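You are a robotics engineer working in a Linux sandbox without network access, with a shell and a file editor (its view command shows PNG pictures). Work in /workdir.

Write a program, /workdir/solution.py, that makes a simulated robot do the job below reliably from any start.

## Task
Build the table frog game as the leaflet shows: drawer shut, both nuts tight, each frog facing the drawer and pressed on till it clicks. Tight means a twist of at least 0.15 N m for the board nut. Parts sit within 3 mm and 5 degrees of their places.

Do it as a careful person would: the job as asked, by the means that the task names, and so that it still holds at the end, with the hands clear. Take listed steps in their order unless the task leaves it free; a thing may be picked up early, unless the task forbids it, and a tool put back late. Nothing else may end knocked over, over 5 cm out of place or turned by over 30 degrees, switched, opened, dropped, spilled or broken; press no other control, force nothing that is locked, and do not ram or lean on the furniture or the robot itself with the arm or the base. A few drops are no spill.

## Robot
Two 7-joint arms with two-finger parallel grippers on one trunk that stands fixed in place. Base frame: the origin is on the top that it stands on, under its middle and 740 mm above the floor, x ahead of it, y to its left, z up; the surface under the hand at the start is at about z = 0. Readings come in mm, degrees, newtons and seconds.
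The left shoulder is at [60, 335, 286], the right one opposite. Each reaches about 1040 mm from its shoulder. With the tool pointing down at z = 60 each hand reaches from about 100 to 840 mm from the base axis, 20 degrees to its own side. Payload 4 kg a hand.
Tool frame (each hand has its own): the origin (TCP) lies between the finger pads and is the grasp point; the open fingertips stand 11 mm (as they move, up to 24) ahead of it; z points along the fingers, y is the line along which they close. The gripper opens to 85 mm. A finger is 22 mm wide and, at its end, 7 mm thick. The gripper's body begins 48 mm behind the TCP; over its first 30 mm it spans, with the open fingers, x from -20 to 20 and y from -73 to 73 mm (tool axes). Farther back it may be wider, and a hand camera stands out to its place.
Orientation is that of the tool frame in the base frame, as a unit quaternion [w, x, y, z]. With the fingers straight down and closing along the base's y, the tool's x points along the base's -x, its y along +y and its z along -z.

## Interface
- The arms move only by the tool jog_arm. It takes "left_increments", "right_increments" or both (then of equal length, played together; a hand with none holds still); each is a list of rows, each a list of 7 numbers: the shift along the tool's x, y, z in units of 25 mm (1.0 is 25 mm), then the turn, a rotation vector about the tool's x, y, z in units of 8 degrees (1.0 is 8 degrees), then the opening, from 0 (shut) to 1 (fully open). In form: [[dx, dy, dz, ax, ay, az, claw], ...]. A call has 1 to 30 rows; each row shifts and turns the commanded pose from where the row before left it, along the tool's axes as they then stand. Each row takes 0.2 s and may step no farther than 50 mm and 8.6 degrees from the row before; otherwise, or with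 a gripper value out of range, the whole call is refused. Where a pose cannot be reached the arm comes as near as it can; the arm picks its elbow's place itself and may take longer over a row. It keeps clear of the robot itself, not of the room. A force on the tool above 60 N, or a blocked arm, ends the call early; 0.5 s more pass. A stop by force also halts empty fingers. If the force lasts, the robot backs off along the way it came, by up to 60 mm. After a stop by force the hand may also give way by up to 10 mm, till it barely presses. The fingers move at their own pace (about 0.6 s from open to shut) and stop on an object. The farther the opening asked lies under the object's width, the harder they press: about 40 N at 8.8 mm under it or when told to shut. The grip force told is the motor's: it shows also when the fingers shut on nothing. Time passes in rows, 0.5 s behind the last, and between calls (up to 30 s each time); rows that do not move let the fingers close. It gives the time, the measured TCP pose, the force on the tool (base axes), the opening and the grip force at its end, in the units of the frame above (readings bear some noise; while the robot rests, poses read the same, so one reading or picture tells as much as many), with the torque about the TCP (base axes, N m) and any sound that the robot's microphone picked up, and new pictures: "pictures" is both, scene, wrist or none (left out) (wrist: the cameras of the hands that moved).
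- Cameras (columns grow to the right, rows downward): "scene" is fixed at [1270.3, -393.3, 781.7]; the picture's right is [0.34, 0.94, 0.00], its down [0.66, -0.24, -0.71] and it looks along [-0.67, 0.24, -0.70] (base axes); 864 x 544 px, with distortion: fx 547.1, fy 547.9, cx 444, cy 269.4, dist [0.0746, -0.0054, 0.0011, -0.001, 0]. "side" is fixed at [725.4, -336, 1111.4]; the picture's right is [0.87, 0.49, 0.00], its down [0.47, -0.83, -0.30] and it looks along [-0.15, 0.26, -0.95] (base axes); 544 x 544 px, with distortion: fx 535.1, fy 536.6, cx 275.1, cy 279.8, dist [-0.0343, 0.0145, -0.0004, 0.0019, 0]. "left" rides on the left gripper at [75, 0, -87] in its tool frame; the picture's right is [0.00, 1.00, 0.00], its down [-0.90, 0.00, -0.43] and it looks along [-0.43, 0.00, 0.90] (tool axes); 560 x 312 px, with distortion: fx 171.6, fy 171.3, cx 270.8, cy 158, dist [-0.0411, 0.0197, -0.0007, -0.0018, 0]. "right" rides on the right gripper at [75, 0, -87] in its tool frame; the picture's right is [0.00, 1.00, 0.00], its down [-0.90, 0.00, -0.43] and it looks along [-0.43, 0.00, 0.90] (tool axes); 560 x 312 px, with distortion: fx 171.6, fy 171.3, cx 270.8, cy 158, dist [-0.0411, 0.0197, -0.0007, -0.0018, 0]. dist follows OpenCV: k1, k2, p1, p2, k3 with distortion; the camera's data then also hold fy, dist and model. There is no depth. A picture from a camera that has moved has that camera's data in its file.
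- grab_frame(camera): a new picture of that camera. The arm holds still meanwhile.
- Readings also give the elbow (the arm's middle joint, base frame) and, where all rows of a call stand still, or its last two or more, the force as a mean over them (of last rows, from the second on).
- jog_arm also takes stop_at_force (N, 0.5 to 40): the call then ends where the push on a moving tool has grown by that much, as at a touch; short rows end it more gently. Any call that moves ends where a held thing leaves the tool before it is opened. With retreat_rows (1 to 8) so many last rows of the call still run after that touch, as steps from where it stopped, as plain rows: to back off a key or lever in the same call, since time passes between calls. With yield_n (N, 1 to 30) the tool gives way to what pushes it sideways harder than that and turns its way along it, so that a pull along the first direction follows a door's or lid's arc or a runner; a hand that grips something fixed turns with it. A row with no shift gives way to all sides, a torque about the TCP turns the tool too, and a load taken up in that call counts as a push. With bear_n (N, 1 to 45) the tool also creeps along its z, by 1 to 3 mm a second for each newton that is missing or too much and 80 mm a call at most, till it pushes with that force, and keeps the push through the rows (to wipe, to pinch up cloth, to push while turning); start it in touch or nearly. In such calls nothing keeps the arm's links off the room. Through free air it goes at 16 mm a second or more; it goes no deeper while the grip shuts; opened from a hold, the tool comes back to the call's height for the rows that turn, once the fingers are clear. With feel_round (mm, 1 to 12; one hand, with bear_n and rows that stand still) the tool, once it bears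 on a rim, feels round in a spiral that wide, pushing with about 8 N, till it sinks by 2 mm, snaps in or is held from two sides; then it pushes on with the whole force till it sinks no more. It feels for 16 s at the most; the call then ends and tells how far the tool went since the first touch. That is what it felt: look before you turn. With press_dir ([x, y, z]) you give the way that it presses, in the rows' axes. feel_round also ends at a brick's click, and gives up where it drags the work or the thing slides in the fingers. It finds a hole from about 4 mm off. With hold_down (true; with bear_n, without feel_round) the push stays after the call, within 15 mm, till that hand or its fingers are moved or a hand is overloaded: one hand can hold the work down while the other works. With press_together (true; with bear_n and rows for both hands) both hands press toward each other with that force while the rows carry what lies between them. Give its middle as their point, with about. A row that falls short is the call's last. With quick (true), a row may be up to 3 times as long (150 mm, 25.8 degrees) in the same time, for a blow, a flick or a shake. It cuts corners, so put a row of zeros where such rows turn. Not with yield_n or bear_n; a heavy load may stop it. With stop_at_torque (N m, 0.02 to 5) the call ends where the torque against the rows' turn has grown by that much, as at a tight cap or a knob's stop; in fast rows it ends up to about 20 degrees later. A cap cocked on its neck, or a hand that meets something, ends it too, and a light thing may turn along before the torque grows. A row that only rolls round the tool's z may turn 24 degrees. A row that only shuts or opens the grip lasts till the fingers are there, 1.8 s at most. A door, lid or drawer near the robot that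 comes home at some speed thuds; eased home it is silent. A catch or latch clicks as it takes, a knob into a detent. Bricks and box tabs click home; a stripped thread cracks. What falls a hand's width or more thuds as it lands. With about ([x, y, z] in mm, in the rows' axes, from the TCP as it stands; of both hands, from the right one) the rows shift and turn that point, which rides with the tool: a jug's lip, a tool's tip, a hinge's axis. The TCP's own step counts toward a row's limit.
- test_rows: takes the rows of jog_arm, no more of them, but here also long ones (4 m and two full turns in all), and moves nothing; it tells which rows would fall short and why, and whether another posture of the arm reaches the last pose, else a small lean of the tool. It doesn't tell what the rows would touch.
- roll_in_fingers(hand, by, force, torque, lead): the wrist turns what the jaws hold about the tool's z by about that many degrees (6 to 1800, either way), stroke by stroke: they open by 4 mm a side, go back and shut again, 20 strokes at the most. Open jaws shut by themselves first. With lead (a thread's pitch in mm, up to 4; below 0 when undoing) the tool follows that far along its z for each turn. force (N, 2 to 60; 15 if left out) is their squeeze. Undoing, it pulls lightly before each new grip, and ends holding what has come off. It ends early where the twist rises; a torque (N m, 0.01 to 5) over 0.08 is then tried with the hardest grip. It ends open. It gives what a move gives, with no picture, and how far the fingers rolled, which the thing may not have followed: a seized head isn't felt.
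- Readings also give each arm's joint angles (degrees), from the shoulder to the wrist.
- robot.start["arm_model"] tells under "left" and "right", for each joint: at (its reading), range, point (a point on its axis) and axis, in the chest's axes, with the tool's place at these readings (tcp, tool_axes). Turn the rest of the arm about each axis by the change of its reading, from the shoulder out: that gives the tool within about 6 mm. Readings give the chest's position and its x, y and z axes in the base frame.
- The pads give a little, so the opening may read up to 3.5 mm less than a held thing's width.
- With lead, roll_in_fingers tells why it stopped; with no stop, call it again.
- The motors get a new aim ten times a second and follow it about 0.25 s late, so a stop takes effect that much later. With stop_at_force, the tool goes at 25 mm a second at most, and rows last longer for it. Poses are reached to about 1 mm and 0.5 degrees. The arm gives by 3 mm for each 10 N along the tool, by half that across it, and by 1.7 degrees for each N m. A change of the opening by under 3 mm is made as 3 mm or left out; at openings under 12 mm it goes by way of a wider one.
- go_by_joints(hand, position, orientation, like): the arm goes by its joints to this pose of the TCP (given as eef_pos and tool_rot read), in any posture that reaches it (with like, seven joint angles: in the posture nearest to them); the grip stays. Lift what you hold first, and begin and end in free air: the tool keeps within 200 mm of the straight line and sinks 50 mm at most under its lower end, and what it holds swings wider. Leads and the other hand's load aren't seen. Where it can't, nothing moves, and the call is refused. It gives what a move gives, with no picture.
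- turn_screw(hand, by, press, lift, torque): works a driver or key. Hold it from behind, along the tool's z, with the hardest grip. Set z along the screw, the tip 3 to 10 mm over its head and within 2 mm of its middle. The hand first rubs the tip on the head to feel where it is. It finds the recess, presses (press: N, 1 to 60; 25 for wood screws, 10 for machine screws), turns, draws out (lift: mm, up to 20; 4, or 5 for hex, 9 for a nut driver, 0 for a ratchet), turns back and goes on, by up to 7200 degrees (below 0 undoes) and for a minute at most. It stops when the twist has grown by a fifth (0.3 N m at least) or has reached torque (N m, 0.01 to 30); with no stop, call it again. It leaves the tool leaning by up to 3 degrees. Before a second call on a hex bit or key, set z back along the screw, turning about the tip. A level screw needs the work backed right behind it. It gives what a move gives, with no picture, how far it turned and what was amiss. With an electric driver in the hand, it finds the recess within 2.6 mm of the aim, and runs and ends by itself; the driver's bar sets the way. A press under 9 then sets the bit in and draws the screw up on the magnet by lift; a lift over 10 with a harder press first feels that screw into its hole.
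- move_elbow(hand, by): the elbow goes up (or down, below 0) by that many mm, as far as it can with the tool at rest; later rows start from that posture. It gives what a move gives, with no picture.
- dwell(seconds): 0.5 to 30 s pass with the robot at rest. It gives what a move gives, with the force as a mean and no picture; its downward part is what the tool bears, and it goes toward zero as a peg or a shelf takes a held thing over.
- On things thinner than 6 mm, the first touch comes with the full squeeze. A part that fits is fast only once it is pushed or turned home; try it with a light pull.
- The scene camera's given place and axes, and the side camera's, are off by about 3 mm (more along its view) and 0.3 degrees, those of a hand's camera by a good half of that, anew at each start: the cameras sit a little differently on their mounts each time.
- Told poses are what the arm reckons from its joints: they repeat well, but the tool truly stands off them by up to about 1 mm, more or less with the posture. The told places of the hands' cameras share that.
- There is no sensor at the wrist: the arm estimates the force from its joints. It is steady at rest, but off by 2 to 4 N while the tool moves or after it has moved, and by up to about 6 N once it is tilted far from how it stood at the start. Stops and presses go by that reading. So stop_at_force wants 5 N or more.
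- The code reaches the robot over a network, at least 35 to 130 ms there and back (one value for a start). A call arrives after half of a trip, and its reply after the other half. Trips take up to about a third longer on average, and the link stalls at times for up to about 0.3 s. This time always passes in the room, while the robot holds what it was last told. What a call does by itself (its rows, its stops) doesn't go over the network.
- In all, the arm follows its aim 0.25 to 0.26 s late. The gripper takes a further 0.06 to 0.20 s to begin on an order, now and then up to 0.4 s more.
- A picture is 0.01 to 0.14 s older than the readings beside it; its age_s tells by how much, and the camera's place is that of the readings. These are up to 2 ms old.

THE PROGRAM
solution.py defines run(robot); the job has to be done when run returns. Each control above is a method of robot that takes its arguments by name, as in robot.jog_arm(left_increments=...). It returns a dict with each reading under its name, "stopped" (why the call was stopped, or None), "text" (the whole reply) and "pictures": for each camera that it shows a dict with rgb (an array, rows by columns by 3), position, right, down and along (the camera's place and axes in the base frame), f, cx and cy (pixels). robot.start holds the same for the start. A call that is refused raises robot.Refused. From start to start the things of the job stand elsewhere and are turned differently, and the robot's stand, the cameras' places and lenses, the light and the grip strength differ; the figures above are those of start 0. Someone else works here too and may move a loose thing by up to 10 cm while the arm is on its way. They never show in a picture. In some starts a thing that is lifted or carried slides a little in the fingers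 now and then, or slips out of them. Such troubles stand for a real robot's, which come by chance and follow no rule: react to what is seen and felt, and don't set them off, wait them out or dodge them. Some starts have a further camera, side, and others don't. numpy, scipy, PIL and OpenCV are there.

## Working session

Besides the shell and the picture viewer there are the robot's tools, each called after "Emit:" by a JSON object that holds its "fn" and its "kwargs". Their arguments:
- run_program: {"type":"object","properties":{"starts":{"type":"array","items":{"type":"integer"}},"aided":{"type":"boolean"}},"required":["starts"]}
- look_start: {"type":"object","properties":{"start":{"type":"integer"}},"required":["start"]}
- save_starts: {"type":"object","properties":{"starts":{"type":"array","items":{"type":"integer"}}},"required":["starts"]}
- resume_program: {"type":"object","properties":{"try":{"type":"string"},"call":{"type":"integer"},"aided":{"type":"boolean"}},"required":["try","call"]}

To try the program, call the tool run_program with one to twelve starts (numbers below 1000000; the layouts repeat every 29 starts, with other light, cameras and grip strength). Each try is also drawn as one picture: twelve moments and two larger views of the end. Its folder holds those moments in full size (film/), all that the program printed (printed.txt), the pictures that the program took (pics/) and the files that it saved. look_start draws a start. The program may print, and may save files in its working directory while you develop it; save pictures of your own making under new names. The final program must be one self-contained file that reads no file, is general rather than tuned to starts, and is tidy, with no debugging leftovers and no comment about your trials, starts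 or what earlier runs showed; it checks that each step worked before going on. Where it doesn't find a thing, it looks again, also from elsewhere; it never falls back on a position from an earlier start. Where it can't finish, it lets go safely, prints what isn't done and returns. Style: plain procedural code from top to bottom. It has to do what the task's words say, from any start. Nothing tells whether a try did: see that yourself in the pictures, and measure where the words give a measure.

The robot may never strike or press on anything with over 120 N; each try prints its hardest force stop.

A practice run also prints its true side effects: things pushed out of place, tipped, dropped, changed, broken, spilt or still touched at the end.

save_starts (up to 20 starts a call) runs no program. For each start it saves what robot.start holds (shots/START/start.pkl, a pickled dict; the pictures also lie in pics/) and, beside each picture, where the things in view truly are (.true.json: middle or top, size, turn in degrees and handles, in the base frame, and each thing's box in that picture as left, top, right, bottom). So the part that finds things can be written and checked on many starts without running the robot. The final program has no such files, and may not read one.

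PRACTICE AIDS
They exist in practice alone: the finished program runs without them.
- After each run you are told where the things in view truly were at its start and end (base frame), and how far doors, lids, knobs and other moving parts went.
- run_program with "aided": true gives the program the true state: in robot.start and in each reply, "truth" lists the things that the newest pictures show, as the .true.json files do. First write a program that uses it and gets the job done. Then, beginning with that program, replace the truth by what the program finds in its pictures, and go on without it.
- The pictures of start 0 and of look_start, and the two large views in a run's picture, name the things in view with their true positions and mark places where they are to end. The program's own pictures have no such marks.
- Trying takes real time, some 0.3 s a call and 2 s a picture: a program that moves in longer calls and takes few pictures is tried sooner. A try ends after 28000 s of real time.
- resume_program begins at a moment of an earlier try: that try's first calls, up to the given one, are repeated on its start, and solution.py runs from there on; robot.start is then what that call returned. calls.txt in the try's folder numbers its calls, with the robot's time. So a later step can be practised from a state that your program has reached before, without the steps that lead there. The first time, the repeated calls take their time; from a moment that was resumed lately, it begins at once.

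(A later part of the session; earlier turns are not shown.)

```bash
cd /workdir && cat dev/j_job.py dev/k_run.py
```

```text
# ---------------------------------------------------------------- the job

PLACES = {  # in the leaflet's order: what each part goes into, its pose in that, and how deep it goes in
    "drawer": ("cabinet", shift(0, -25, 11), 126),
    "divider 1": ("drawer", flat(-26, 17, 90, 5), 29), "divider 2": ("drawer", flat(26, 17, 90, 5), 29),
    "board": ("cabinet", shift(0, -12.5, 62), 14),
    "nut 1": ("cabinet", shift(-88, -42, 70), 6), "nut 2": ("cabinet", shift(88, -42, 70), 6),
    "small frog 1": ("board", shift(-60, 32.5, 8), 7), "small frog 2": ("board", shift(60, 32.5, 8), 7),
    "big frog": ("board", shift(0, 32.5, 8), 7),
    "wheel": ("board", shift(0, -27.5, 16.3), 11),
    "backboard": ("cabinet", shift(0, 63, 62), 18)}
WORKROOM = [block(-95, 95, -75, 75, 0, 150), block(-100, 100, -255, -75, 0, 150),  # the cabinet and the drawer's way to it
            block(-88, 88, -42, -42, 250, 400, 100)]  # the hand as it turns the nuts


def home_of(name):
    base, goal, _ = PLACES[name]
    return pose_of(base) @ goal


def track_of(name):
    """The poses through which a part is led to its place."""
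    if name == "drawer":
        return [home_of(name) @ shift(0, -out, up) for out, up in ((140, 70), (140, 2), (90, 2), (35, 2))]
    return [raised(home_of(name), height) for height in (PLACES[name][2] + 55, PLACES[name][2] + 15, 0)]


def is_in(name):
    return S["things"][name]["on"] == PLACES[name][0]


def sits(name):
    """Whether a part is in its place, as last seen; a nut or the wheel may be turned about its axis."""
    home, T = home_of(name), pose_of(name)
    far = np.linalg.norm(apply(home, kind_of(name)["middle"]) - apply(T, kind_of(name)["middle"]))
    axes = {"nut": [2], "wheel": [0]}.get(S["things"][name]["kind"], [0, 1, 2])
    return is_in(name) and far < 2.5 and all(home[:3, i] @ T[:3, i] > np.cos(np.radians(4)) for i in axes)


def note_place(name):
    """Notes it if a part that was looked for anew lies in its place, or on the last of its way there."""
    if name in PLACES:
        base, goal, depth = PLACES[name]
        for flip in kind_of(name)["flips"][:1 if name == "backboard" else None]:
            off = inv(home_of(name)) @ pose_of(name) @ flip
            way = np.array([0.0, -1.0, 0.0]) if name == "drawer" else UP
            out = apply(off, kind_of(name)["middle"]) - kind_of(name)["middle"]
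            turned_right = off[0, 0] > 0.98 or name.startswith(("nut", "small frog", "big frog"))
            if turned_right and (off[2, 2] > 0.98 or name == "wheel") and np.linalg.norm(np.cross(out, way)) < 4 and out @ way < depth + 1:
                return put(name, pose_of(name) @ flip, base)
    return None


def hindrances():
    """With the cabinet where it is now thought to be: how many parts no grip would get at in their turn.

    It is infinite if a part couldn't be led to its place."""
    count = 0
    for name, (base, _, _) in PLACES.items():
        options = workable(name, finals(name), track_of(name), "put")
        if not options or (name == "backboard" and is_found(name) and not takings(name, options)):
            return np.inf
        count += is_found(name) and not takings(name, options_for(name))
        put(name, home_of(name), base)
    return count


def plan_workplace():
    """A pose for the cabinet with room to work on it, and the loose things that are in the way there."""
    now = on_table(KINDS["cabinet"], pose_of("cabinet"))
    poses = np.concatenate([[now], *table_poses(80, 25, range(0, 360, 15))])
    cost = awkwardness(poses[:, :2, 3]) + 0.01 * np.linalg.norm(poses[:, :2, 3] - now[:2, 3], axis=1)
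    cost[1:] += S["bother"]
    loose = [name for name in PLACES if S["things"][name]["on"] is None and name != "drawer"]
    fixed = clearance(poses, WORKROOM, thing_blocks("cabinet", *loose) + POST + [column(hand) for hand in HANDS], 60.0)
    cost += np.where((fixed > 8) & (off_known_table((poses @ shift(0, -170))[:, :2, 3], 50) == 0), 0.3 * (60 - fixed), np.inf)
    keep = np.flatnonzero(np.isfinite(cost))
    in_way = np.array([clearance(poses[keep], WORKROOM, placed(pose_of(name), kind_of(name)["blocks"])) < 8 for name in loose])
    cost = cost[keep] + np.array([50 if name == "board" else 25 for name in loose]) @ in_way
    taking = takings("cabinet", options_for("cabinet"))
    things, plans = S["things"], []
    for i in np.argsort(cost)[:40]:
        if plans and (len(plans) == 8 or cost[i] > min(plans)[0]):
            break
        T, blocking = poses[keep[i]], [name for name, hit in zip(loose, in_way[:, i]) if hit]
        S["things"] = {name: {**thing, "pose": AWAY} if name in blocking else dict(thing) for name, thing in things.items()}
        movable = keep[i] == 0 or workable("cabinet", taking, downward(T), "put")
        put("cabinet", T)
        hindered = hindrances() if movable else np.inf
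        S["things"] = things
        if np.isfinite(hindered):
            plans.append((cost[i] + 40 * hindered, keep[i], T, blocking))
    if not plans:
        raise Trouble("there is no room to work on the cabinet")
    _, index, T, blocking = min(plans)
    DBG('workplace', P(T), 'stay' if index == 0 else 'move', blocking, ['%.0f' % plan[0] for plan in plans])
    return T, blocking, index > 0


def place_cabinet():
    """Makes room to work on the cabinet, by moving it or what lies near it."""
    empty_hands("cabinet")
    for _ in range(6):
        T, blocking, move = plan_workplace()
        if blocking:
            move_aside(blocking[0], finals(blocking[0]), placed(T, WORKROOM))
        elif move:
            set_down(fetch("cabinet", downward(T)), T)
            S["bother"] += 20
        else:
            return
    raise Trouble("the cabinet didn't get to a place with room")


def leave(hand, T):
    """Lets go of a part that has been put in, and looks how it sits."""
    name = held_by(hand)
    let_go(hand)
    put(name, T, PLACES[name][0])
    locate(pictures_of_work(hand, 3), name)
    DBG('  left', name, D(inv(home_of(name)) @ pose_of(name)))


def slide_in(hand, name):
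    """Leads the held drawer in, one corner first: that nudges the cabinet into line if it is a little off."""
    base, goal, _ = PLACES[name]

    def at(out, aside=0.0, askew=0.0):
        return goal @ flat(80 + aside, 76 - out, askew, 2) @ shift(-80, -76)

    aim(hand, base, raised(at(140), 13))
    aim(hand, base, at(133, -3, 5))
    for stage in ([at(118, -3, 5), at(118, 1.2, 5), at(116, 0.8), at(100, 0.3)], [at(36)]):
        glide(hand, *[holding(name, pose_of(base) @ T) for T in stage], pace=3, stop_at_force=12)
        look_at_work(hand, base, 3)
        DBG('  slid', D(inv(pose_of(base) @ stage[-1]) @ pose_of(name)), S["now"][hand + "_ft_force"])
    if gap(pose_of(name), pose_of(base) @ at(36))[0] > 25:
        glide(hand, holding(name, pose_of(base) @ at(140)), pace=4, stop_at_force=12)
        raise Trouble(f"the {name} doesn't go into the {base}")


def fit_drawer(name):
    """Slides the drawer in as far as the fingers allow, then pushes it shut by its knob."""
    base = PLACES[name][0]
    if not is_in(name):
        if S["things"][name]["on"] not in HANDS or not workable(name, takings(name, []), track_of(name), "put"):
            place_cabinet()
        hand = fetch(name, track_of(name))
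        slide_in(hand, name)
        leave(hand, home_of(name) @ shift(0, (inv(home_of(name)) @ pose_of(name))[1, 3]))
    pushes = grips((0, -87, 17), 0, 90, (0,), 0) + grips((0, -88, 17), 0, 90, (-15, 15, -30, 30), 0)
    home = home_of(name)
    hand, push = reach_for(name, pushes, [home, pose_of(name) @ shift(0, -12)])
    glide(hand, home @ shift(0, 4) @ push, pace=4, stop_at_force=8)
    DBG('  pushed', D(inv(home) @ tool(hand) @ inv(push)), S["now"][hand + "_ft_force"])
    put(name, home @ shift(0, min(0, (inv(home) @ tool(hand) @ inv(push))[1, 3])), base)
    back = shift(*-15 * home[:3, 1]) @ tool(hand)
    glide(hand, back, backed(back, 70), pace=15)
    S["lost"].add(name)


def lower_in(name):
    """Lowers a part into its place."""
    hand = fetch(name, track_of(name))
    if name.startswith(("divider", "backboard")):
        watch(hand)
    insert(hand, *PLACES[name])
    leave(hand, home_of(name) if gap(home_of(name), pose_of(name))[0] < 4 else pose_of(name))


def fit_nut(name):
    """Sets a nut on its stud and turns it down till it is tight."""
    base, goal, depth = PLACES[name]
    if is_in(name):
        hand, _ = reach_for(name, finals(name), [raised(home_of(name), 3.5)])
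    else:
        hand = fetch(name, track_of(name))
        aim(hand, base, raised(goal, depth + 4))
        glide(hand, holding(name, home_of(name)), pace=3, stop_at_force=6)
        DBG('  nut down', D(inv(home_of(name)) @ pose_of(name)), S["now"][hand + "_ft_force"])
        look_at_work(hand, base, 1)
        put(name, raised(home_of(name), depth), base)
    height = finals(name)[0]["pose"][2, 3] + 3.5
    S["claw"][hand] = 38
    for _ in range(5):
        stopped = call("roll_in_fingers", hand=hand, by=1800, force=20, torque=0.25, lead=1)
        DBG('  rolled', D(inv(home_of(name) @ shift(0, 0, height)) @ tool(hand) @ DOWN), opening_of(hand))
        if stopped:
            break
        glide(hand, home_of(name) @ flat(0, 0, yaw_of(inv(home_of(name)) @ tool(hand) @ DOWN), height) @ DOWN, pace=2)
    if "twist" in str(stopped):
        put(name, home_of(name), base)
        S["fast"].add(name)
    glide(hand, backed(tool(hand), 70), pace=15)
    S["lost"].add(name)


def fit_frog(name):
    """Sets a frog on its peg; once it is seen there, takes it by its body, turns it to the front and presses it on."""
    base, goal, depth = PLACES[name]
    if name not in S["fast"] and not (is_in(name) and gap(pose_of(name), home_of(name))[0] < 3):
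        hand = fetch(name, track_of(name))
        S["clicks"] = 0
        insert(hand, base, raised(goal, 2), depth - 2)
        leave(hand, home_of(name))
    else:
        askew = yaw_of(inv(home_of(name)) @ pose_of(name))
        taken = home_of(name) @ turn("z", askew)
        righted = taken @ turn("z", -np.clip(askew, -50, 50))
        hand, grip = reach_for(name, kind_of(name)["presses"], [righted, taken])
        set_claw(hand, 0)
        DBG('  body', '%.1f' % askew, D(inv(taken @ grip) @ tool(hand)), opening_of(hand))
        glide(hand, tool(hand) @ inv(taken @ grip) @ righted @ grip, stop_at_torque=0.3)
        put(name, righted, base)
        for force in (20, 30, 38, 45, 45):
            if not S["clicks"] and abs(askew) < 5:
                bear(hand, -UP, force, 8)
                DBG('  pressed', force, (inv(home_of(name)) @ tool(hand) @ shift(0, 0, fingertip(opening_of(hand))))[:3, 3], S["now"][hand + "_ft_force"], opening_of(hand))
        set_claw(hand, kind_of(name)["presses"][0]["gape"])
        glide(hand, backed(tool(hand), 70), pace=15)
    if S["clicks"]:
        S["fast"].add(name)
    S["lost"].add(name)


def is_done(name):
    return sits(name) and (name in S["fast"] or not name.startswith(("nut", "small frog", "big frog")))




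def check():
    """Looks at the game from all sides; each part that shows and isn't seen in its place is to be looked for."""
    views = views_round(apply(pose_of("cabinet"), (0, 0, 70)), 4, 240)
    for name in ("drawer", "small frog 1", "small frog 2", "big frog", "wheel", "backboard"):
        try:
            locate(views, name)
        except Trouble:
            pass
        DBG('  check', name, D(inv(home_of(name)) @ pose_of(name)))
        if not is_done(name):
            S["lost"].add(name)
    return not S["lost"]


def clear_hands():
    """Puts down what the hands still hold, as gently as can be, and takes them away."""
    for hand in HANDS:
        name = held_by(hand)
        try:
            _, option, T = plan_stopover(name, takings(name, []), options_for(name), ()) if name else (0, None, None)
            if option:
                carry(name, option)
                set_down(hand, T)
        except Trouble as trouble:
            print(trouble)
        try:
            if held_by(hand):
                glide(hand, raised(tool(hand), -tool(hand)[2, 3]), pace=5, stop_at_force=7)
                let_go(hand)
            park(hand)
        except Trouble as trouble:
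            print(trouble)


def persist(step, tries):
    """Repeats a step, after looking for what was lost, until it tells that it is done."""
    for _ in range(tries):
        try:
            find_lost()
            if step():
                return True
        except Trouble as trouble:
            print(f"{trouble}"[:50])
            DBG('TROUBLE', trouble)
    return False


def build():
    """Puts in, in the leaflet's order, each part that isn't in its place yet; then checks the whole."""
    for name in PLACES:
        step = {"drawer": fit_drawer, "nut": fit_nut, "small frog": fit_frog, "big frog": fit_frog}.get(S["things"][name]["kind"], lower_in)
        if not persist(lambda: is_done(name) or step(name), 20):
            raise Stuck(f"the {name} doesn't get into its place")
        checkpoint(name)
    return check()


def run(robot):
    dev_begin(robot)
    try:
        if not persist(survey, 3):
            raise Stuck("the parts aren't to be seen clearly")
        checkpoint('survey')
        if not persist(build, 3):
            raise Stuck("not all parts stay in their places")
        print("The game is built.")
    except Stuck as reason:
        print(f"Not finished: {reason}. Not in place: {', '.join(name for name in PLACES if not is_done(name))}.")
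    finally:
        clear_hands()
        true_report()
```

```bash
cd /workdir && python3 tools/build.py x_dbg c1 x_drop && tail -5 solution.py && cat tools/lg.sh && cat tools/build.py
```

```text
    return _play(hand, poses, **limits)
def swing(hand, goal, depth=0):
    r = _swing(hand, goal, depth)
    if depth == 0 and due(hand): drop_now(hand)
    return r
#!/bin/bash
# lg.sh run start from_pattern [nlines]
f=/workdir/runs/$(printf %03d $1)_start$2/log.txt
n=$(grep -n -m1 -- "$3" $f | cut -d: -f1)
sed -n "${n:-1},\$p" $f | head -${4:-60} | cut -c1-${5:-190}
import sys,glob
LIB=['a_math','b_kin','c_shapes','c_parts','d_edges','e_space','f_move','g_see','h_find','i_handle','j_job','k_run']
import os
def source(*tails):
    return ''.join(open(f'/workdir/dev/{f}.py').read() for f in LIB+list(tails) if os.path.exists(f'/workdir/dev/{f}.py'))
if __name__=='__main__':
    open('/workdir/solution.py','w').write(source(*sys.argv[1:]))
```

Emit:
{"fn": "run_program", "kwargs": {"starts": [10,11,12,13,14,15], "aided": true}}

```text
start 10: the program ran to its end; ended at 717 s after 268 calls; force stops 0; side effects: none; picture: runs/025_start10/film.png
truly, at the start (base frame, mm): frog game cabinet middle [453.0, 22.0, 40.0], turned 101.0 degrees; lane drawer middle [909.0, -124.0, 19.0], turned 154.0 degrees; lane divider middle [657.0, -65.0, 26.0], turned -12.0 degrees; lane divider middle [668.0, -16.0, 26.0], turned -12.0 degrees; painted backboard middle [678.0, 33.0, 74.0], turned -12.0 degrees; hole board middle [206.0, -39.0, 19.0], turned -10.0 degrees; mill wheel middle [363.0, -172.0, 13.0], turned 1.0 degrees; board nut middle [150.0, 161.0, 7.0], turned 162.0 degrees; board nut middle [33.0, -189.0, 7.0], turned 136.0 degrees; big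 brass frog middle [237.0, -213.0, 19.0], turned 128.0 degrees; small brass frog middle [147.0, -250.0, 14.0], turned 1.0 degrees; small brass frog middle [290.0, 95.0, 14.0], turned -134.0 degrees; leaflet middle [395.0, 281.0, 133.0], turned 1.0 degrees; board holder middle [668.0, -16.0, 11.0], turned -12.0 degrees
truly, at the end (base frame, mm): frog game cabinet middle [375.0, -229.0, 40.0], turned 90.0 degrees; lane drawer middle [478.0, -228.0, 27.0], turned 92.0 degrees; lane divider middle [657.0, -65.0, 26.0], turned -12.0 degrees; lane divider middle [668.0, -16.0, 26.0], turned -12.0 degrees; painted backboard middle [678.0, 33.0, 74.0], turned -12.0 degrees; hole board middle [206.0, -39.0, 19.0], turned -10.0 degrees; mill wheel middle [211.0, 101.0, 13.0], turned 75.0 degrees; board nut middle [150.0, 161.0, 7.0], turned 162.0 degrees; board nut middle [33.0, -189.0, 7.0], turned 136.0 degrees; big brass frog middle [237.0, -213.0, 19.0], turned 128.0 degrees; small brass frog middle [147.0, -250.0, 14.0], turned 1.0 degrees; small brass frog middle [290.0, 95.0, 14.0], turned -134.0 degrees; leaflet middle [395.0, 281.0, 133.0], turned 1.0 degrees
the fingers didn't get hold of the drawer
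dropped, still between the fingers
stopped (left hand): the arm was blocked; the comm
the drawer isn't where it was
no hand gets at the drawer
no hand gets at the drawer
no hand gets at the drawer
no hand gets at the drawer
no hand gets at the drawer
no hand gets at the drawer
no hand gets at the drawer
no hand gets at the drawer
no hand gets at the drawer
no hand gets at the drawer
no hand gets at the drawer
no hand gets at the drawer
no hand gets at the drawer
no hand gets at the drawer
no hand gets at the drawer
no hand gets at the drawer
Not finished: the drawer doesn't get into its place. Not in place: drawer, divider 1, divider 2, board, nut 1, nut 2, small frog 1, small frog 2, big frog, wheel, backboard.

start 11: the program ran to its end; ended at 2270 s after 780 calls; force stops 0; side effects: none; picture: runs/025_start11/film.png
truly, at the start (base frame, mm): frog game cabinet middle [484.0, 46.0, 40.0], turned 0.0 degrees; lane drawer middle [884.0, -173.0, 19.0], turned 75.0 degrees; lane divider middle [670.0, 1.0, 26.0], turned -9.0 degrees; lane divider middle [678.0, 50.0, 26.0], turned -9.0 degrees; painted backboard middle [686.0, 99.0, 74.0], turned -9.0 degrees; hole board middle [184.0, 97.0, 19.0], turned -82.0 degrees; mill wheel middle [499.0, -126.0, 13.0], turned 117.0 degrees; board nut middle [37.0, 110.0, 7.0], turned -33.0 degrees; board nut middle [335.0, -196.0, 7.0], turned -146.0 degrees; big brass frog middle [222.0, -92.0, 19.0], turned -106.0 degrees; small brass frog middle [139.0, -66.0, 14.0], turned 124.0 degrees; small brass frog middle [300.0, 160.0, 14.0], turned 133.0 degrees; leaflet middle [524.0, 324.0, 133.0], turned -3.0 degrees; board holder middle [678.0, 50.0, 11.0], turned -9.0 degrees
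truly, at the end (base frame, mm): frog game cabinet middle [374.0, -101.0, 40.0], turned 166.0 degrees; lane drawer middle [381.0, -76.0, 30.0], turned 166.0 degrees; lane divider middle [402.0, -100.0, 32.0], turned 76.0 degrees; painted backboard middle [359.0, -162.0, 126.0], turned 166.0 degrees; hole board middle [377.0, -89.0, 81.0], turned 166.0 degrees; mill wheel middle [383.0, -62.0, 91.0], turned 166.0 degrees; board nut middle [299.0, -39.0, 76.0], turned 110.0 degrees; board nut middle [470.0, -82.0, 76.0], turned 142.0 degrees; big brass frog middle [370.0, -119.0, 98.0], turned 165.0 degrees; small brass frog middle [312.0, -105.0, 92.0], turned 165.0 degrees; small brass frog middle [428.0, -134.0, 92.0], turned 167.0 degrees; leaflet middle [524.0, 324.0, 133.0], turned -3.0 degrees
dropped, still between the fingers
the divider 1 slipped out of the fingers
the small frog 2 isn't where it was
the fingers didn't get hold of the backboard
dropped, still between the fingers
no free way for the left arm
Not finished: not all parts stay in their places. Not in place: small frog 1.

start 12: the program ran to its end; ended at 4207 s after 1432 calls; force stops 0; side effects: none; picture: runs/025_start12/film.png
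truly, at the start (base frame, mm): frog game cabinet middle [482.0, -14.0, 40.0], turned 0.0 degrees; lane drawer middle [938.0, 27.0, 19.0], turned -27.0 degrees; lane divider middle [687.0, -121.0, 26.0], turned -19.0 degrees; lane divider middle [703.0, -73.0, 26.0], turned -19.0 degrees; painted backboard middle [719.0, -26.0, 74.0], turned -19.0 degrees; hole board middle [288.0, 47.0, 19.0], turned -85.0 degrees; mill wheel middle [539.0, -203.0, 13.0], turned -134.0 degrees; board nut middle [155.0, -11.0, 7.0], turned 94.0 degrees; board nut middle [186.0, -166.0, 7.0], turned -167.0 degrees; big brass frog middle [90.0, 95.0, 19.0], turned 145.0 degrees; small brass frog middle [278.0, -303.0, 14.0], turned -95.0 degrees; small brass frog middle [428.0, -149.0, 14.0], turned 103.0 degrees; leaflet middle [353.0, 286.0, 133.0], turned 1.0 degrees; board holder middle [703.0, -73.0, 11.0], turned -19.0 degrees
truly, at the end (base frame, mm): frog game cabinet middle [476.0, -50.0, 40.0], turned -30.0 degrees; lane drawer middle [463.0, -72.0, 30.0], turned -30.0 degrees; lane divider middle [449.0, -45.0, 32.0], turned 60.0 degrees; lane divider middle [494.0, -71.0, 32.0], turned -120.0 degrees; painted backboard middle [733.0, 165.0, 4.0], turned -24.0 degrees; hole board middle [470.0, -60.0, 81.0], turned -30.0 degrees; mill wheel middle [457.0, -84.0, 91.0], turned 150.0 degrees; board nut middle [379.0, -43.0, 76.0], turned 53.0 degrees; board nut middle [532.0, -130.0, 77.0], turned 148.0 degrees; big brass frog middle [485.0, -33.0, 98.0], turned -29.0 degrees; small brass frog middle [538.0, -62.0, 92.0], turned -31.0 degrees; small brass frog middle [433.0, -3.0, 92.0], turned -31.0 degrees; leaflet middle [353.0, 286.0, 133.0], turned 1.0 degrees
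the cabinet slipped out of the fingers
dropped, still between the fingers
the divider 2 slipped out of the fingers
the small frog 1 slipped out of the fingers
the small frog 2 slipped out of the fingers
the big frog isn't where it was
dropped, still between the fingers
the wheel isn't where it was
the holder isn't where it was
the backboard isn't where it was
the backboard had to be drawn into the open
the backboard had to be drawn into the open
the backboard had to be drawn into the open
the backboard had to be drawn into the open
the backboard had to be drawn into the open
the backboard had to be drawn into the open
the backboard had to be drawn into the open
the backboard had to be drawn into the open
the backboard had to be drawn into the open
the backboard had to be drawn into the open
the backboard had to be drawn into the open
the backboard had to be drawn into the open
the backboard had to be drawn into the open
the backboard had to be drawn into the open
the backboard had to be drawn into the open
the backboard had to be drawn into the open
the backboard had to be drawn into the open
the backboard had to be drawn into the open
Not finished: the backboard doesn't get into its place. Not in place: backboard.

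start 13: the program ran to its end; ended at 4362 s after 1466 calls; force stops 0; side effects: none; picture: runs/025_start13/film.png
truly, at the start (base frame, mm): frog game cabinet middle [539.0, 33.0, 40.0], turned -99.0 degrees; lane drawer middle [941.0, -147.0, 19.0], turned 171.0 degrees; lane divider middle [742.0, -132.0, 26.0], turned 0.0 degrees; lane divider middle [742.0, -82.0, 26.0], turned 0.0 degrees; painted backboard middle [742.0, -32.0, 74.0], turned 0.0 degrees; hole board middle [303.0, 44.0, 19.0], turned -2.0 degrees; mill wheel middle [228.0, -290.0, 13.0], turned -71.0 degrees; board nut middle [203.0, 152.0, 7.0], turned 172.0 degrees; board nut middle [396.0, -165.0, 7.0], turned -1.0 degrees; big brass frog middle [132.0, -68.0, 28.0], turned 13.0 degrees; small brass frog middle [144.0, 125.0, 14.0], turned -99.0 degrees; small brass frog middle [342.0, -134.0, 14.0], turned 76.0 degrees; leaflet middle [609.0, 273.0, 133.0], turned 5.0 degrees
truly, at the end (base frame, mm): frog game cabinet middle [450.0, 25.0, 40.0], turned -90.0 degrees; lane drawer middle [424.0, 26.0, 30.0], turned -90.0 degrees; lane divider middle [441.0, 52.0, 32.0], turned 0.0 degrees; lane divider middle [441.0, 0.0, 32.0], turned 0.0 degrees; painted backboard middle [343.0, 454.0, 43.0], turned -137.0 degrees; hole board middle [437.0, 25.0, 81.0], turned -89.0 degrees; mill wheel middle [410.0, 24.0, 91.0], turned 92.0 degrees; board nut middle [408.0, -64.0, 76.0], turned 71.0 degrees; board nut middle [407.0, 112.0, 76.0], turned -113.0 degrees; big brass frog middle [468.0, 25.0, 98.0], turned -89.0 degrees; small brass frog middle [468.0, 85.0, 92.0], turned -89.0 degrees; small brass frog middle [470.0, -35.0, 92.0], turned -92.0 degrees
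the drawer has moved
dropped, still between the fingers
the board slipped out of the fingers
the drawer had to be drawn into the open
the drawer slipped out of the fingers
dropped, still between the fingers
the backboard had to be drawn into the open
the backboard had to be drawn into the open
the backboard had to be drawn into the open
the backboard had to be drawn into the open
the backboard had to be drawn into the open
the backboard had to be drawn into the open
Not finished: the backboard isn't to be seen. Not in place: backboard.

start 14: the program ran to its end; ended at 2248 s after 751 calls; force stops 0; side effects: none; picture: runs/025_start14/film.png
truly, at the start (base frame, mm): frog game cabinet middle [420.0, 46.0, 40.0], turned 169.0 degrees; lane drawer middle [878.0, -147.0, 19.0], turned 5.0 degrees; lane divider middle [647.0, -191.0, 26.0], turned -18.0 degrees; lane divider middle [662.0, -144.0, 26.0], turned -18.0 degrees; painted backboard middle [677.0, -96.0, 74.0], turned -18.0 degrees; hole board middle [178.0, -40.0, 19.0], turned -18.0 degrees; mill wheel middle [539.0, -94.0, 13.0], turned -62.0 degrees; board nut middle [231.0, 149.0, 7.0], turned 103.0 degrees; board nut middle [35.0, 186.0, 7.0], turned 37.0 degrees; big brass frog middle [279.0, -211.0, 19.0], turned 10.0 degrees; small brass frog middle [68.0, -230.0, 14.0], turned 31.0 degrees; small brass frog middle [261.0, -339.0, 14.0], turned 177.0 degrees; leaflet middle [410.0, 290.0, 133.0], turned 0.0 degrees
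truly, at the end (base frame, mm): frog game cabinet middle [440.0, -75.0, 40.0], turned 3.0 degrees; lane drawer middle [443.0, -102.0, 30.0], turned 4.0 degrees; lane divider middle [416.0, -86.0, 32.0], turned 94.0 degrees; lane divider middle [467.0, -82.0, 32.0], turned -86.0 degrees; painted backboard middle [680.0, -84.0, 74.0], turned -17.0 degrees; hole board middle [442.0, -88.0, 81.0], turned 4.0 degrees; mill wheel middle [550.0, -93.0, 13.0], turned -83.0 degrees; board nut middle [531.0, -112.0, 76.0], turned -124.0 degrees; board nut middle [355.0, -122.0, 76.0], turned 8.0 degrees; big brass frog middle [440.0, -57.0, 98.0], turned 3.0 degrees; small brass frog middle [500.0, -52.0, 92.0], turned 3.0 degrees; small brass frog middle [380.0, -60.0, 92.0], turned 5.0 degrees; leaflet middle [410.0, 290.0, 133.0], turned 0.0 degrees
the divider 2 slipped out of the fingers
dropped, still between the fingers
the cabinet isn't where it was
the nut 1 slipped out of the fingers
the small frog 1 isn't where it was
the small frog 2 isn't where it was
the small frog 2 isn't where it was
the small frog 2 slipped out of the fingers
the big frog slipped out of the fingers
no hand gets at the wheel
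no hand gets at the wheel
no hand gets at the wheel
no hand gets at the wheel
no hand gets at the wheel
no hand gets at the wheel
no hand gets at the wheel
no hand gets at the wheel
no hand gets at the wheel
no hand gets at the wheel
no hand gets at the wheel
no hand gets at the wheel
no hand gets at the wheel
no hand gets at the wheel
no hand gets at the wheel
no hand gets at the wheel
no hand gets at the wheel
no hand gets at the wheel
no hand gets at the wheel
no hand gets at the wheel
Not finished: the wheel doesn't get into its place. Not in place: wheel, backboard.

start 15: the program ran to its end; ended at 355 s after 118 calls; force stops 0; side effects: none; picture: runs/025_start15/film.png
truly, at the start (base frame, mm): frog game cabinet middle [462.0, -199.0, 40.0], turned 63.0 degrees; lane drawer middle [880.0, -233.0, 19.0], turned 119.0 degrees; lane divider middle [688.0, -75.0, 26.0], turned 13.0 degrees; lane divider middle [676.0, -26.0, 26.0], turned 13.0 degrees; painted backboard middle [665.0, 23.0, 74.0], turned 13.0 degrees; hole board middle [205.0, 76.0, 19.0], turned 4.0 degrees; mill wheel middle [512.0, -24.0, 13.0], turned -152.0 degrees; board nut middle [192.0, -31.0, 7.0], turned -108.0 degrees; board nut middle [187.0, -93.0, 7.0], turned 45.0 degrees; big brass frog middle [276.0, -158.0, 19.0], turned -137.0 degrees; small brass frog middle [66.0, -238.0, 14.0], turned -113.0 degrees; small brass frog middle [344.0, 27.0, 14.0], turned 180.0 degrees; leaflet middle [538.0, 266.0, 133.0], turned -3.0 degrees; board holder middle [676.0, -26.0, 11.0], turned 13.0 degrees
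truly, at the end (base frame, mm): frog game cabinet middle [461.0, -194.0, 40.0], turned 66.0 degrees; lane drawer middle [517.0, -217.0, 30.0], turned 66.0 degrees; lane divider middle [688.0, -75.0, 26.0], turned 13.0 degrees; lane divider middle [676.0, -26.0, 26.0], turned 13.0 degrees; painted backboard middle [665.0, 23.0, 74.0], turned 13.0 degrees; hole board middle [205.0, 76.0, 19.0], turned 4.0 degrees; mill wheel middle [512.0, -24.0, 13.0], turned -152.0 degrees; board nut middle [192.0, -31.0, 7.0], turned -108.0 degrees; board nut middle [187.0, -93.0, 7.0], turned 45.0 degrees; big brass frog middle [276.0, -158.0, 19.0], turned -137.0 degrees; small brass frog middle [66.0, -238.0, 14.0], turned -113.0 degrees; small brass frog middle [344.0, 27.0, 14.0], turned 180.0 degrees
the cabinet isn't where it was
no free way for the right arm
no free way for the right arm
no free way for the right arm
no free way for the right arm
no free way for the right arm
no free way for the right arm
no free way for the right arm
no free way for the right arm
no free way for the right arm
no free way for the right arm
no free way for the right arm
no free way for the right arm
no free way for the right arm
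no free way for the right arm
no free way for the right arm
no free way for the right arm
no free way for the right arm
no free way for the right arm
no free way for the right arm
Not finished: the drawer doesn't get into its place. Not in place: drawer, divider 1, divider 2, board, nut 1, nut 2, small frog 1, small frog 2, big frog, wheel, backboard.
no free way for the right arm
```

```bash
cd /workdir; tools/lg.sh 25 15 "checkpoint survey" 60 260
```

```text
 230.1 c65 == checkpoint survey cpu 50 pics 26
 230.1 c65 workplace [462.3 -197.8 0.0 | yaw 63.5 tilt 0.0] stay [] ['16']
 230.1 c65 fetch drawer 12 0 []
 230.1 c65 stopover drawer [730.0 -260.0 0.0 | yaw -161.5 tilt 0.0]
 230.1 c65 pick drawer ('drawer', 'right', 86) 40 [872.3 -224.9 -0.8 | yaw 119.3 tilt 0.1] [830.1 -160.6 36.7 | yaw 29.3 tilt 20.0]
 249.8 c70   locate drawer 0.90 [-9.71 -1.95 2.27 | -0.04 -0.00 0.11]  1 ERR -1.3 0.6 1.5 y0.4 t0.1
 255.8 c74   grasp [0.34 -0.08 -0.50 | -0.18 -0.11 0.07] opening 6.8 of 6.6 41.2
 258.8 c77   held drawer 0.94 [-0.42 0.02 0.55 | -0.00 0.04 -0.18] 1 ERR -1.2 0.1 1.8 y0.3 t0.1
 264.6 c79   held drawer 0.96 [-0.40 -0.10 0.24 | 0.23 0.18 -0.10] 1 ERR -0.3 0.1 1.6 y0.5 t0.4
 268.2 c81   set down drawer [-0.61 0.33 2.07 | -0.07 0.22 -0.09] [2.5, 1.1, 5.0]
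 271.3 c84   locate drawer 0.98 [0.28 -0.17 1.33 | -0.02 0.03 0.02]  1 ERR 0.4 -0.1 1.3 y0.4 t0.0
 271.3 c84 fetch drawer 12 8 ['75', '76', '79']
 271.3 c84 pick drawer ('drawer', 'right', 56) 75 [730.4 -260.0 1.3 | yaw -161.6 tilt 0.0] [691.9 -226.9 42.2 | yaw 18.4 tilt 0.0]
 279.0 c87   locate drawer 0.90 [0.22 -0.79 -0.13 | 0.07 -0.02 -0.03]  1 ERR -0.1 0.6 1.2 y0.4 t0.1
 284.1 c91   grasp [0.69 0.10 0.53 | -0.25 -0.29 0.12] opening 28.9 of 28.7 40.9
 286.9 c94   held drawer 0.89 [-0.82 0.01 -0.77 | 0.13 0.19 -0.23] 1 ERR -0.4 0.7 1.2 y0.5 t0.3
 295.9 c97   held drawer 0.87 [0.06 -0.09 -0.07 | 0.04 -2.43 -0.20] 1 ERR -0.5 0.4 2.3 y-0.3 t0.2
 295.9 c97   locate cabinet 0.74 [1.26 5.38 -1.23 | 0.06 -0.09 0.14]  1 ERR! -3.9 4.7 0.4 y0.7 t0.0
 295.9 c97   aim [-0.01 -5.49 54.94 | -0.31 -2.11 0.05]
 299.0 c99   held drawer 0.89 [0.12 -0.15 0.23 | -0.21 -2.67 -0.24] 1 ERR -0.9 1.2 1.5 y-0.3 t-0.5
 299.0 c99   locate cabinet 0.92 [1.10 -1.47 -0.04 | 0.12 -0.05 0.07]  1 ERR! -2.0 5.0 0.4 y0.7 t0.2
 299.0 c99   aim [-0.85 2.65 -0.38 | 0.05 -0.42 0.01]
 300.1 c101   held drawer 0.89 [0.13 -0.14 0.18 | -0.16 -2.61 -0.12] 1 ERR -0.4 0.7 2.0 y-0.3 t0.6
 300.1 c101   locate cabinet 0.92 [0.24 0.09 0.06 | 0.02 -0.02 -0.07]  1 ERR! -2.0 5.2 0.4 y0.7 t0.2
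 300.1 c101   aim [0.04 -0.61 1.06 | 0.42 -0.07 0.05]
 301.1 c103   held drawer 0.88 [0.12 -0.11 -0.04 | 0.01 -2.73 -0.26] 1 ERR -0.0 1.1 1.9 y-0.2 t-0.7
 301.1 c103   locate cabinet 0.90 [0.06 -0.36 -0.26 | -0.15 0.10 0.19]  1 ERR! -1.7 5.2 0.2 y0.8 t0.0
 301.1 c103   aim [-4.51 0.23 12.76 | -0.21 0.24 -5.09]
 302.5 c105   held drawer 0.86 [0.19 -0.15 0.20 | -0.09 -2.70 -0.08] 1 ERR -0.2 1.3 1.2 y0.6 t0.2
 302.5 c105   locate cabinet 0.66 [-0.17 0.31 0.07 | -0.03 -0.03 0.32]  1 ERR! -2.1 5.2 0.3 y1.2 t0.0
 302.5 c105   aim [-0.65 -0.17 -0.10 | 0.02 -0.12 -0.53]
 307.9 c108   held drawer 0.83 [0.19 -0.01 0.31 | 0.19 -2.74 -0.41] 1 ERR -0.8 0.5 1.1 y-0.2 t0.1
 307.9 c108   locate cabinet 0.68 [1.22 -0.14 0.05 | 0.02 0.03 1.08]  1 ERR! -1.4 5.3 0.3 y1.2 t0.0
 307.9 c108   slid [-4.63 1.22 -0.19 | -0.03 0.14 -0.42] [4.0, -2.4, -3.9]
 313.6 c110   held drawer 0.88 [0.23 -0.16 0.22 | -0.21 -3.12 -0.63] 1 ERR -0.1 0.8 1.8 y0.3 t0.4
 313.6 c110   locate cabinet 0.43 [0.30 -2.08 -0.39 | -0.01 -0.03 -0.14]  1 ERR! -0.4 2.6 -0.1 y0.1 t0.0
 313.6 c110 TROUBLE the cabinet isn't where it was
 313.6 c110   no way [  16.    45.8    3.4   87.3   -0.2   48.9 -128.8] [-25.99  -6.06   0.76  89.6    0.08  96.45  -3.25]
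 313.6 c110   no way [  16.    45.8    3.4   87.3   -0.2   48.9 -128.8] [-25.99  -6.06   0.76  89.6    0.08  96.45  -3.25]
 313.6 c110   no way [  16.    45.8    3.4   87.3   -0.2   48.9 -128.8] [-25.99  -6.06   0.76  89.6    0.08  96.45  -3.25]
 313.6 c110   no way [  16.    45.8    3.4   87.3   -0.2   48.9 -128.8] [-25.99  -6.06   0.76  89.6    0.08  96.45  -3.25]
 313.6 c110 TROUBLE no free way for the right arm
 313.6 c110   no way [  16.    45.8    3.4   87.3   -0.2   48.9 -128.8] [-25.99  -6.06   0.76  89.6    0.08  96.45  -3.25]
 313.6 c110   no way [  16.    45.8    3.4   87.3   -0.2   48.9 -128.8] [-25.99  -6.06   0.76  89.6    0.08  96.45  -3.25]
 313.6 c110   no way [  16.    45.8    3.4   87.3   -0.2   48.9 -128.8] [-25.99  -6.06   0.76  89.6    0.08  96.45  -3.25]
 313.6 c110   no way [  16.    45.8    3.4   87.3   -0.2   48.9 -128.8] [-25.99  -6.06   0.76  89.6    0.08  96.45  -3.25]
 313.6 c110 TROUBLE no free way for the right arm
 313.6 c110   no way [  16.    45.8    3.4   87.3   -0.2   48.9 -128.8] [-25.99  -6.06   0.76  89.6    0.08  96.45  -3.25]
 313.6 c110   no way [  16.    45.8    3.4   87.3   -0.2   48.9 -128.8] [-25.99  -6.06   0.76  89.6    0.08  96.45  -3.25]
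 313.6 c110   no way [  16.    45.8    3.4   87.3   -0.2   48.9 -128.8] [-25.99  -6.06   0.76  89.6    0.08  96.45  -3.25]
 313.6 c110   no way [  16.    45.8    3.4   87.3   -0.2   48.9 -128.8] [-25.99  -6.06   0.76  89.6    0.08  96.45  -3.25]
 313.6 c110 TROUBLE no free way for the right arm
 313.6 c110   no way [  16.    45.8    3.4   87.3   -0.2   48.9 -128.8] [-25.99  -6.06   0.76  89.6    0.08  96.45  -3.25]
 313.6 c110   no way [  16.    45.8    3.4   87.3   -0.2   48.9 -128.8] [-25.99  -6.06   0.76  89.6    0.08  96.45  -3.25]
 313.6 c110   no way [  16.    45.8    3.4   87.3   -0.2   48.9 -128.8] [-25.99  -6.06   0.76  89.6    0.08  96.45  -3.25]
 313.6 c110   no way [  16.    45.8    3.4   87.3   -0.2   48.9 -128.8] [-25.99  -6.06   0.76  89.6    0.08  96.45  -3.25]
 313.6 c110 TROUBLE no free way for the right arm
 313.6 c110   no way [  16.    45.8    3.4   87.3   -0.2   48.9 -128.8] [-25.99  -6.06   0.76  89.6    0.08  96.45  -3.25]
 313.6 c110   no way [  16.    45.8    3.4   87.3   -0.2   48.9 -128.8] [-25.99  -6.06   0.76  89.6    0.08  96.45  -3.25]
 313.6 c110   no way [  16.    45.8    3.4   87.3   -0.2   48.9 -128.8] [-25.99  -6.06   0.76  89.6    0.08  96.45  -3.25]
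```

```bash
cd /workdir && tools/lg.sh 25 10 "checkpoint survey" 90 240
```

```text
 248.7 c73 == checkpoint survey cpu 47 pics 28
 248.7 c73 workplace [450.0 -50.0 0.0 | yaw 30.0 tilt 0.0] move [] ['40']
 248.7 c73 fetch cabinet 20 20 ['18', '20', '22']
 248.7 c73 pick cabinet ('cabinet', 'left', 5) 18 [453.5 22.2 -1.0 | yaw 101.1 tilt 0.0] [391.6 10.1 74.1 | yaw 101.1 tilt 0.0]
 260.0 c76   locate cabinet 0.93 [0.14 0.37 0.37 | 0.09 -0.04 -0.03]  1 ERR 0.1 0.3 -0.6 y0.0 t0.1
 265.3 c80   grasp [-0.62 0.13 0.21 | 0.00 0.22 0.16] opening 24.0 of 24 39.5
 269.2 c83   held cabinet 0.83 [0.13 0.67 -1.35 | 1.48 -0.18 -0.16] 1 ERR -0.5 0.6 -0.5 y-0.1 t0.6
 277.6 c87   held cabinet 0.82 [-0.11 0.59 -2.00 | 1.69 -0.14 -0.22] 1 ERR -0.0 0.2 -0.1 y0.5 t1.1
 281.5 c89   set down cabinet [-0.27 -1.30 1.80 | -0.15 -0.08 0.02] [-0.8, -2.2, -4.5]
 285.6 c92   locate cabinet 0.90 [0.94 0.86 -0.88 | 0.12 0.01 -0.35]  1 ERR 0.8 0.9 -0.9 y-0.3 t0.1
 285.6 c92 workplace [450.8 -50.0 0.0 | yaw 29.7 tilt 0.0] stay [] ['14']
 285.6 c92 fetch drawer 12 0 []
 285.6 c92 stopover drawer [530.0 -240.0 0.0 | yaw 29.7 tilt 0.0]
 285.6 c92 pick drawer ('drawer', 'right', 88) 47 [908.6 -126.6 -0.1 | yaw 153.6 tilt 0.0] [836.0 -100.5 35.6 | yaw 63.6 tilt 35.0]
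 305.0 c96   locate drawer 0.97 [1.80 -0.76 -1.07 | -0.02 -0.08 -0.19]  1 ERR -1.6 -1.2 -1.2 y-0.6 t0.1
 310.3 c100   grasp [0.07 0.38 -0.87 | -0.18 -0.17 0.08] opening 7.2 of 6.6 39.7
 313.2 c103   held drawer 0.94 [-0.56 -0.16 0.41 | 0.09 0.22 0.14] 1 ERR -1.8 -0.7 -1.1 y0.1 t0.6
 326.8 c108   held drawer 0.99 [-0.37 -0.01 0.32 | 0.35 0.06 0.26] 1 ERR -1.4 -0.5 -0.7 y-0.3 t0.5
 330.5 c110   set down drawer [0.69 -0.75 -0.74 | 0.03 -0.13 -0.06] [0.0, -0.3, 3.5]
 333.5 c113   locate drawer 0.99 [0.60 0.21 -0.77 | 0.02 0.00 0.04]  1 ERR -1.6 -0.8 -0.8 y-0.4 t0.0
 333.5 c113 fetch drawer 12 12 ['58', '62', '69']
 333.5 c113 pick drawer ('drawer', 'right', 7) 58 [531.4 -239.8 -0.8 | yaw 29.6 tilt 0.0] [530.4 -290.6 40.1 | yaw 29.6 tilt 0.0]
 344.1 c117   locate drawer 0.95 [0.31 -0.11 -0.25 | -0.05 -0.03 0.01]  1 ERR -1.3 -0.8 -1.0 y-0.3 t0.0
 345.5 c119     <jog_arm> {'stop_at_force': 10} stopped in row 5 (right hand): touch
 347.1 c119   grasp [0.72 -0.12 -17.36 | -0.11 0.05 -0.36] opening 36.5 of 28.7 0.1
 349.5 c121 TROUBLE the fingers didn't get hold of the drawer
 358.0 c126   locate drawer 0.95 [-64.31 -34.80 -0.20 | 0.19 0.05 1.86]  2 ERR -1.9 -0.9 -1.2 y-0.5 t0.2
 358.0 c126   locate drawer 0.94 [0.02 0.04 0.08 | -0.04 -0.01 0.00]  2 ERR -1.9 -0.8 -1.2 y-0.5 t0.1
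 358.0 c126 workplace [425.0 -100.0 0.0 | yaw 180.0 tilt 0.0] move ['wheel'] ['83']
 358.0 c126 stopover wheel [210.0 100.0 0.0 | yaw 74.7 tilt 0.0]
 358.0 c126 pick wheel ('wheel', 'right', 1) 27 [362.2 -172.8 -0.3 | yaw 0.6 tilt 0.0] [362.2 -172.8 26.3 | yaw 0.6 tilt 0.0]
 379.0 c130   locate wheel 0.73 [0.14 -0.10 0.33 | 0.00 -0.01 -0.44]  1 ERR -0.6 -0.9 -0.2 y-0.9 t0.0
 384.4 c134   grasp [0.40 -0.06 -0.66 | -0.35 0.23 0.03] opening 25.3 of 25.4 40.0
 387.3 c137   held wheel 0.80 [-0.19 -0.17 0.47 | -0.02 -0.49 -0.02] 1 ERR -1.6 -0.3 -0.6 y0.1 t0.4
 391.8 c140   held wheel 0.85 [-0.08 -0.18 0.54 | -0.09 -0.85 -0.11] 1 ERR -0.5 -1.2 -0.0 y-0.4 t0.9
 395.3 c142   set down wheel [-0.09 0.04 0.38 | 0.02 0.04 -0.09] [0.4, -1.7, 2.0]
 398.3 c145   locate wheel 0.72 [0.10 0.55 -0.06 | -0.00 0.00 -0.71]  1 ERR -1.6 -0.8 -0.4 y-1.1 t0.0
 398.3 c145 workplace [425.0 -100.0 0.0 | yaw 180.0 tilt 0.0] move [] ['58']
 398.3 c145 fetch cabinet 18 18 ['21', '26', '27']
 398.3 c145 pick cabinet ('cabinet', 'right', 0) 21 [450.8 -50.0 -0.9 | yaw 29.7 tilt 0.1] [419.7 4.6 74.4 | yaw -150.3 tilt 0.1]
 414.7 c148   locate cabinet 0.91 [-3.04 -0.13 0.28 | 0.01 0.02 -0.07]  1 ERR -1.7 -0.7 -0.6 y-0.4 t0.1
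 419.7 c152   grasp [-0.54 -0.02 0.14 | 0.10 0.08 -0.30] opening 24.0 of 24 39.7
 422.7 c155   held cabinet 0.84 [-0.63 -0.61 -2.24 | -1.62 -0.09 0.31] 1 ERR -1.6 -1.1 -0.2 y-0.4 t1.0
 432.7 c157   held cabinet 0.79 [-0.59 -0.54 -1.95 | -1.56 0.04 0.33] 1 ERR -1.6 -0.8 0.3 y-0.1 t0.6
 434.7 c159     <jog_arm> {'stop_at_force': 7} stopped in row 6 (right hand): touch
 436.7 c159   set down cabinet [-0.21 -0.00 1.40 | -0.04 0.04 -0.22] [0.0, 1.2, -11.8]
 439.2 c162   locate cabinet 0.88 [-0.70 -0.62 -0.73 | 0.09 -0.05 0.10]  1 ERR -1.1 -0.3 -0.7 y-0.1 t0.1
 439.2 c162 workplace [425.9 -99.4 0.0 | yaw 179.9 tilt 0.0] stay [] ['13']
 439.2 c162 fetch drawer 24 12 ['58', '59', '61']
 439.2 c162 pick drawer ('drawer', 'right', 56) 58 [493.0 -301.8 -1.2 | yaw 31.5 tilt 0.1] [538.1 -325.5 39.6 | yaw -148.5 tilt 0.1]
 454.7 c165   locate drawer 0.93 [0.69 0.24 0.61 | -0.07 0.00 0.08]  1 ERR -1.5 -0.2 -0.5 y-0.4 t0.0
 459.7 c169   grasp [-0.16 0.19 0.03 | -0.03 -0.15 -0.33] opening 28.8 of 28.7 39.9
 462.6 c172   held drawer 0.97 [-0.38 -0.20 -0.04 | -0.11 0.26 0.32] 1 ERR -1.1 -0.6 -0.2 y-0.4 t0.4
 471.4 c176   held drawer 0.94 [-0.45 -0.13 0.21 | -0.12 0.36 0.25] 1 ERR -1.2 -1.2 -0.7 y-0.5 t0.3
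 471.4 c176   locate cabinet 0.94 [0.41 0.91 0.83 | -0.09 0.06 0.06]  1 ERR -1.5 -1.3 0.1 y-0.1 t0.0
 471.4 c176   aim [-0.22 -0.03 52.21 | 0.24 0.24 -0.42]
 474.3 c178   held drawer 0.94 [-0.49 -0.16 0.12 | -0.05 0.40 0.18] 1 ERR -1.2 -1.2 -1.3 y0.0 t0.2
 474.3 c178   locate cabinet 0.91 [0.23 -0.62 -0.06 | 0.05 0.01 -0.20]  1 ERR -1.7 -0.6 0.0 y-0.3 t0.0
 474.3 c178   aim [0.16 0.52 0.83 | 0.01 0.15 0.31]
 475.4 c180   held drawer 0.91 [-0.54 -0.16 0.20 | -0.04 0.43 0.09] 1 ERR -1.4 -1.0 -0.9 y-0.3 t0.1
 475.4 c180   locate cabinet 0.92 [-0.07 -0.07 -0.07 | -0.05 -0.02 0.09]  1 ERR -1.7 -0.6 -0.0 y-0.2 t0.0
 475.4 c180   aim [-3.80 -0.57 13.15 | -0.06 0.09 -5.14]
 476.8 c182   held drawer 0.94 [-0.47 -0.19 0.14 | -0.09 0.32 0.17] 1 ERR -1.6 -1.5 -1.0 y-0.1 t0.1
 476.8 c182   locate cabinet 0.87 [0.29 -0.21 0.05 | 0.04 -0.07 0.14]  1 ERR -1.9 -0.4 0.0 y-0.0 t0.1
 476.8 c182   aim [-0.06 0.87 0.04 | 0.04 0.05 -0.10]
 481.2 c184 DROPPING drawer [424.9 36.8 12.5 | yaw -179.8 tilt 0.3]
 484.3 c186 TROUBLE dropped, still between the fingers
 484.3 c187     <go_by_joints> {'hand': 'right'} stopped (right hand): the held thing left the tool; the commanded pose is now the measured one
 485.7 c187   off the way [ 44.5  42.2   0.   87.   -0.1  50.  -47.2] [-25.94  -6.04   0.73  89.6    0.08  96.44  -3.32]
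 512.6 c195   best drawer [('1.01 0.72', '[439.7 3.3 0.1 | yaw 177.8 tilt 0.0]'), ('0.00 0.93', '[438.9 -0.9 5.9 | yaw 177.7 tilt 7.3]')] ERR! 1.7 2.3 -7.9 y-0.2 t-8.0
 531.0 c201   best drawer [('0.89 0.60', '[439.6 3.5 0.3 | yaw 177.8 tilt 0.0]'), ('0.83 0.55', '[432.3 4.1 43.4 | yaw -2.3 tilt 6.6]')] ERR! 1.6 2.5 -7.7 y-0.2 t-8.0
 563.0 c217   far drawer 0.88 0.68 [438.6 2.1 -0.9 | yaw 178.0 tilt 0.0]
 575.7 c221   near drawer 0.89 0.68 [439.0 3.3 0.2 | yaw 177.6 tilt 0.0]
 575.7 c221 workplace [375.0 -225.0 0.0 | yaw 90.0 tilt 0.0] move [] ['80']
 575.7 c221 fetch cabinet 18 18 ['33', '34', '36']
 575.7 c221 pick cabinet ('cabinet', 'left', 6) 33 [425.1 -99.4 0.0 | yaw 180.0 tilt 0.1] [421.2 -162.3 74.7 | yaw 180.0 tilt 14.9]
 597.4 c224   locate cabinet 0.55 [-4.67 0.07 -0.81 | -0.02 0.17 -3.72]  1 ERR! -3.3 0.6 -0.8 y0.2 t0.1
 603.4 c228   grasp [0.01 -0.04 0.52 | 0.14 0.03 -0.30] opening 24.0 of 24 40.8
 607.0 c231   held cabinet 0.47 [0.41 0.49 -0.20 | 0.81 -0.17 0.12] 1 ERR! -4.2 0.8 -0.5 y0.3 t-0.3
 608.9 c233     <go_by_joints> {'hand': 'left'} stopped (left hand): the arm was blocked; the commanded pose is now the measured one
 618.1 c233 TROUBLE stopped (left hand): the arm was blocked; the commanded pose is now the measured one
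 618.1 c233 workplace [375.0 -225.0 0.0 | yaw 90.0 tilt 0.0] move [] ['79']
 618.1 c233 fetch cabinet 18 1 ['9']
 632.3 c236   held cabinet 0.47 [0.54 0.48 0.09 | 0.67 0.31 0.09] 1 ERR! 0.2 4.0 -1.7 y-0.2 t-0.4
 636.2 c238   set down cabinet [-0.62 -0.46 -0.75 | -0.34 -0.04 -0.13] [-0.4, -1.5, -11.8]
 639.6 c241   locate cabinet 0.80 [-3.26 0.27 -0.85 | 0.00 -0.03 0.13]  1 ERR 0.2 0.1 -0.8 y-0.0 t0.0
 639.6 c241 workplace [375.2 -228.9 0.0 | yaw 90.0 tilt 0.0] stay [] ['13']
 639.6 c241 fetch drawer 16 15 ['59', '59', '60']
 639.6 c241 pick drawer ('drawer', 'right', 56) 59 [439.0 3.3 0.2 | yaw 177.6 tilt 0.0] [414.9 48.0 41.0 | yaw -2.4 tilt 0.0]
 661.1 c246   locate drawer 0.11 [-3.68 1.53 -0.13 | -0.05 0.01 2.21]  1 ERR! -35.3 229.6 -8.0 y87.8 t-7.0
```

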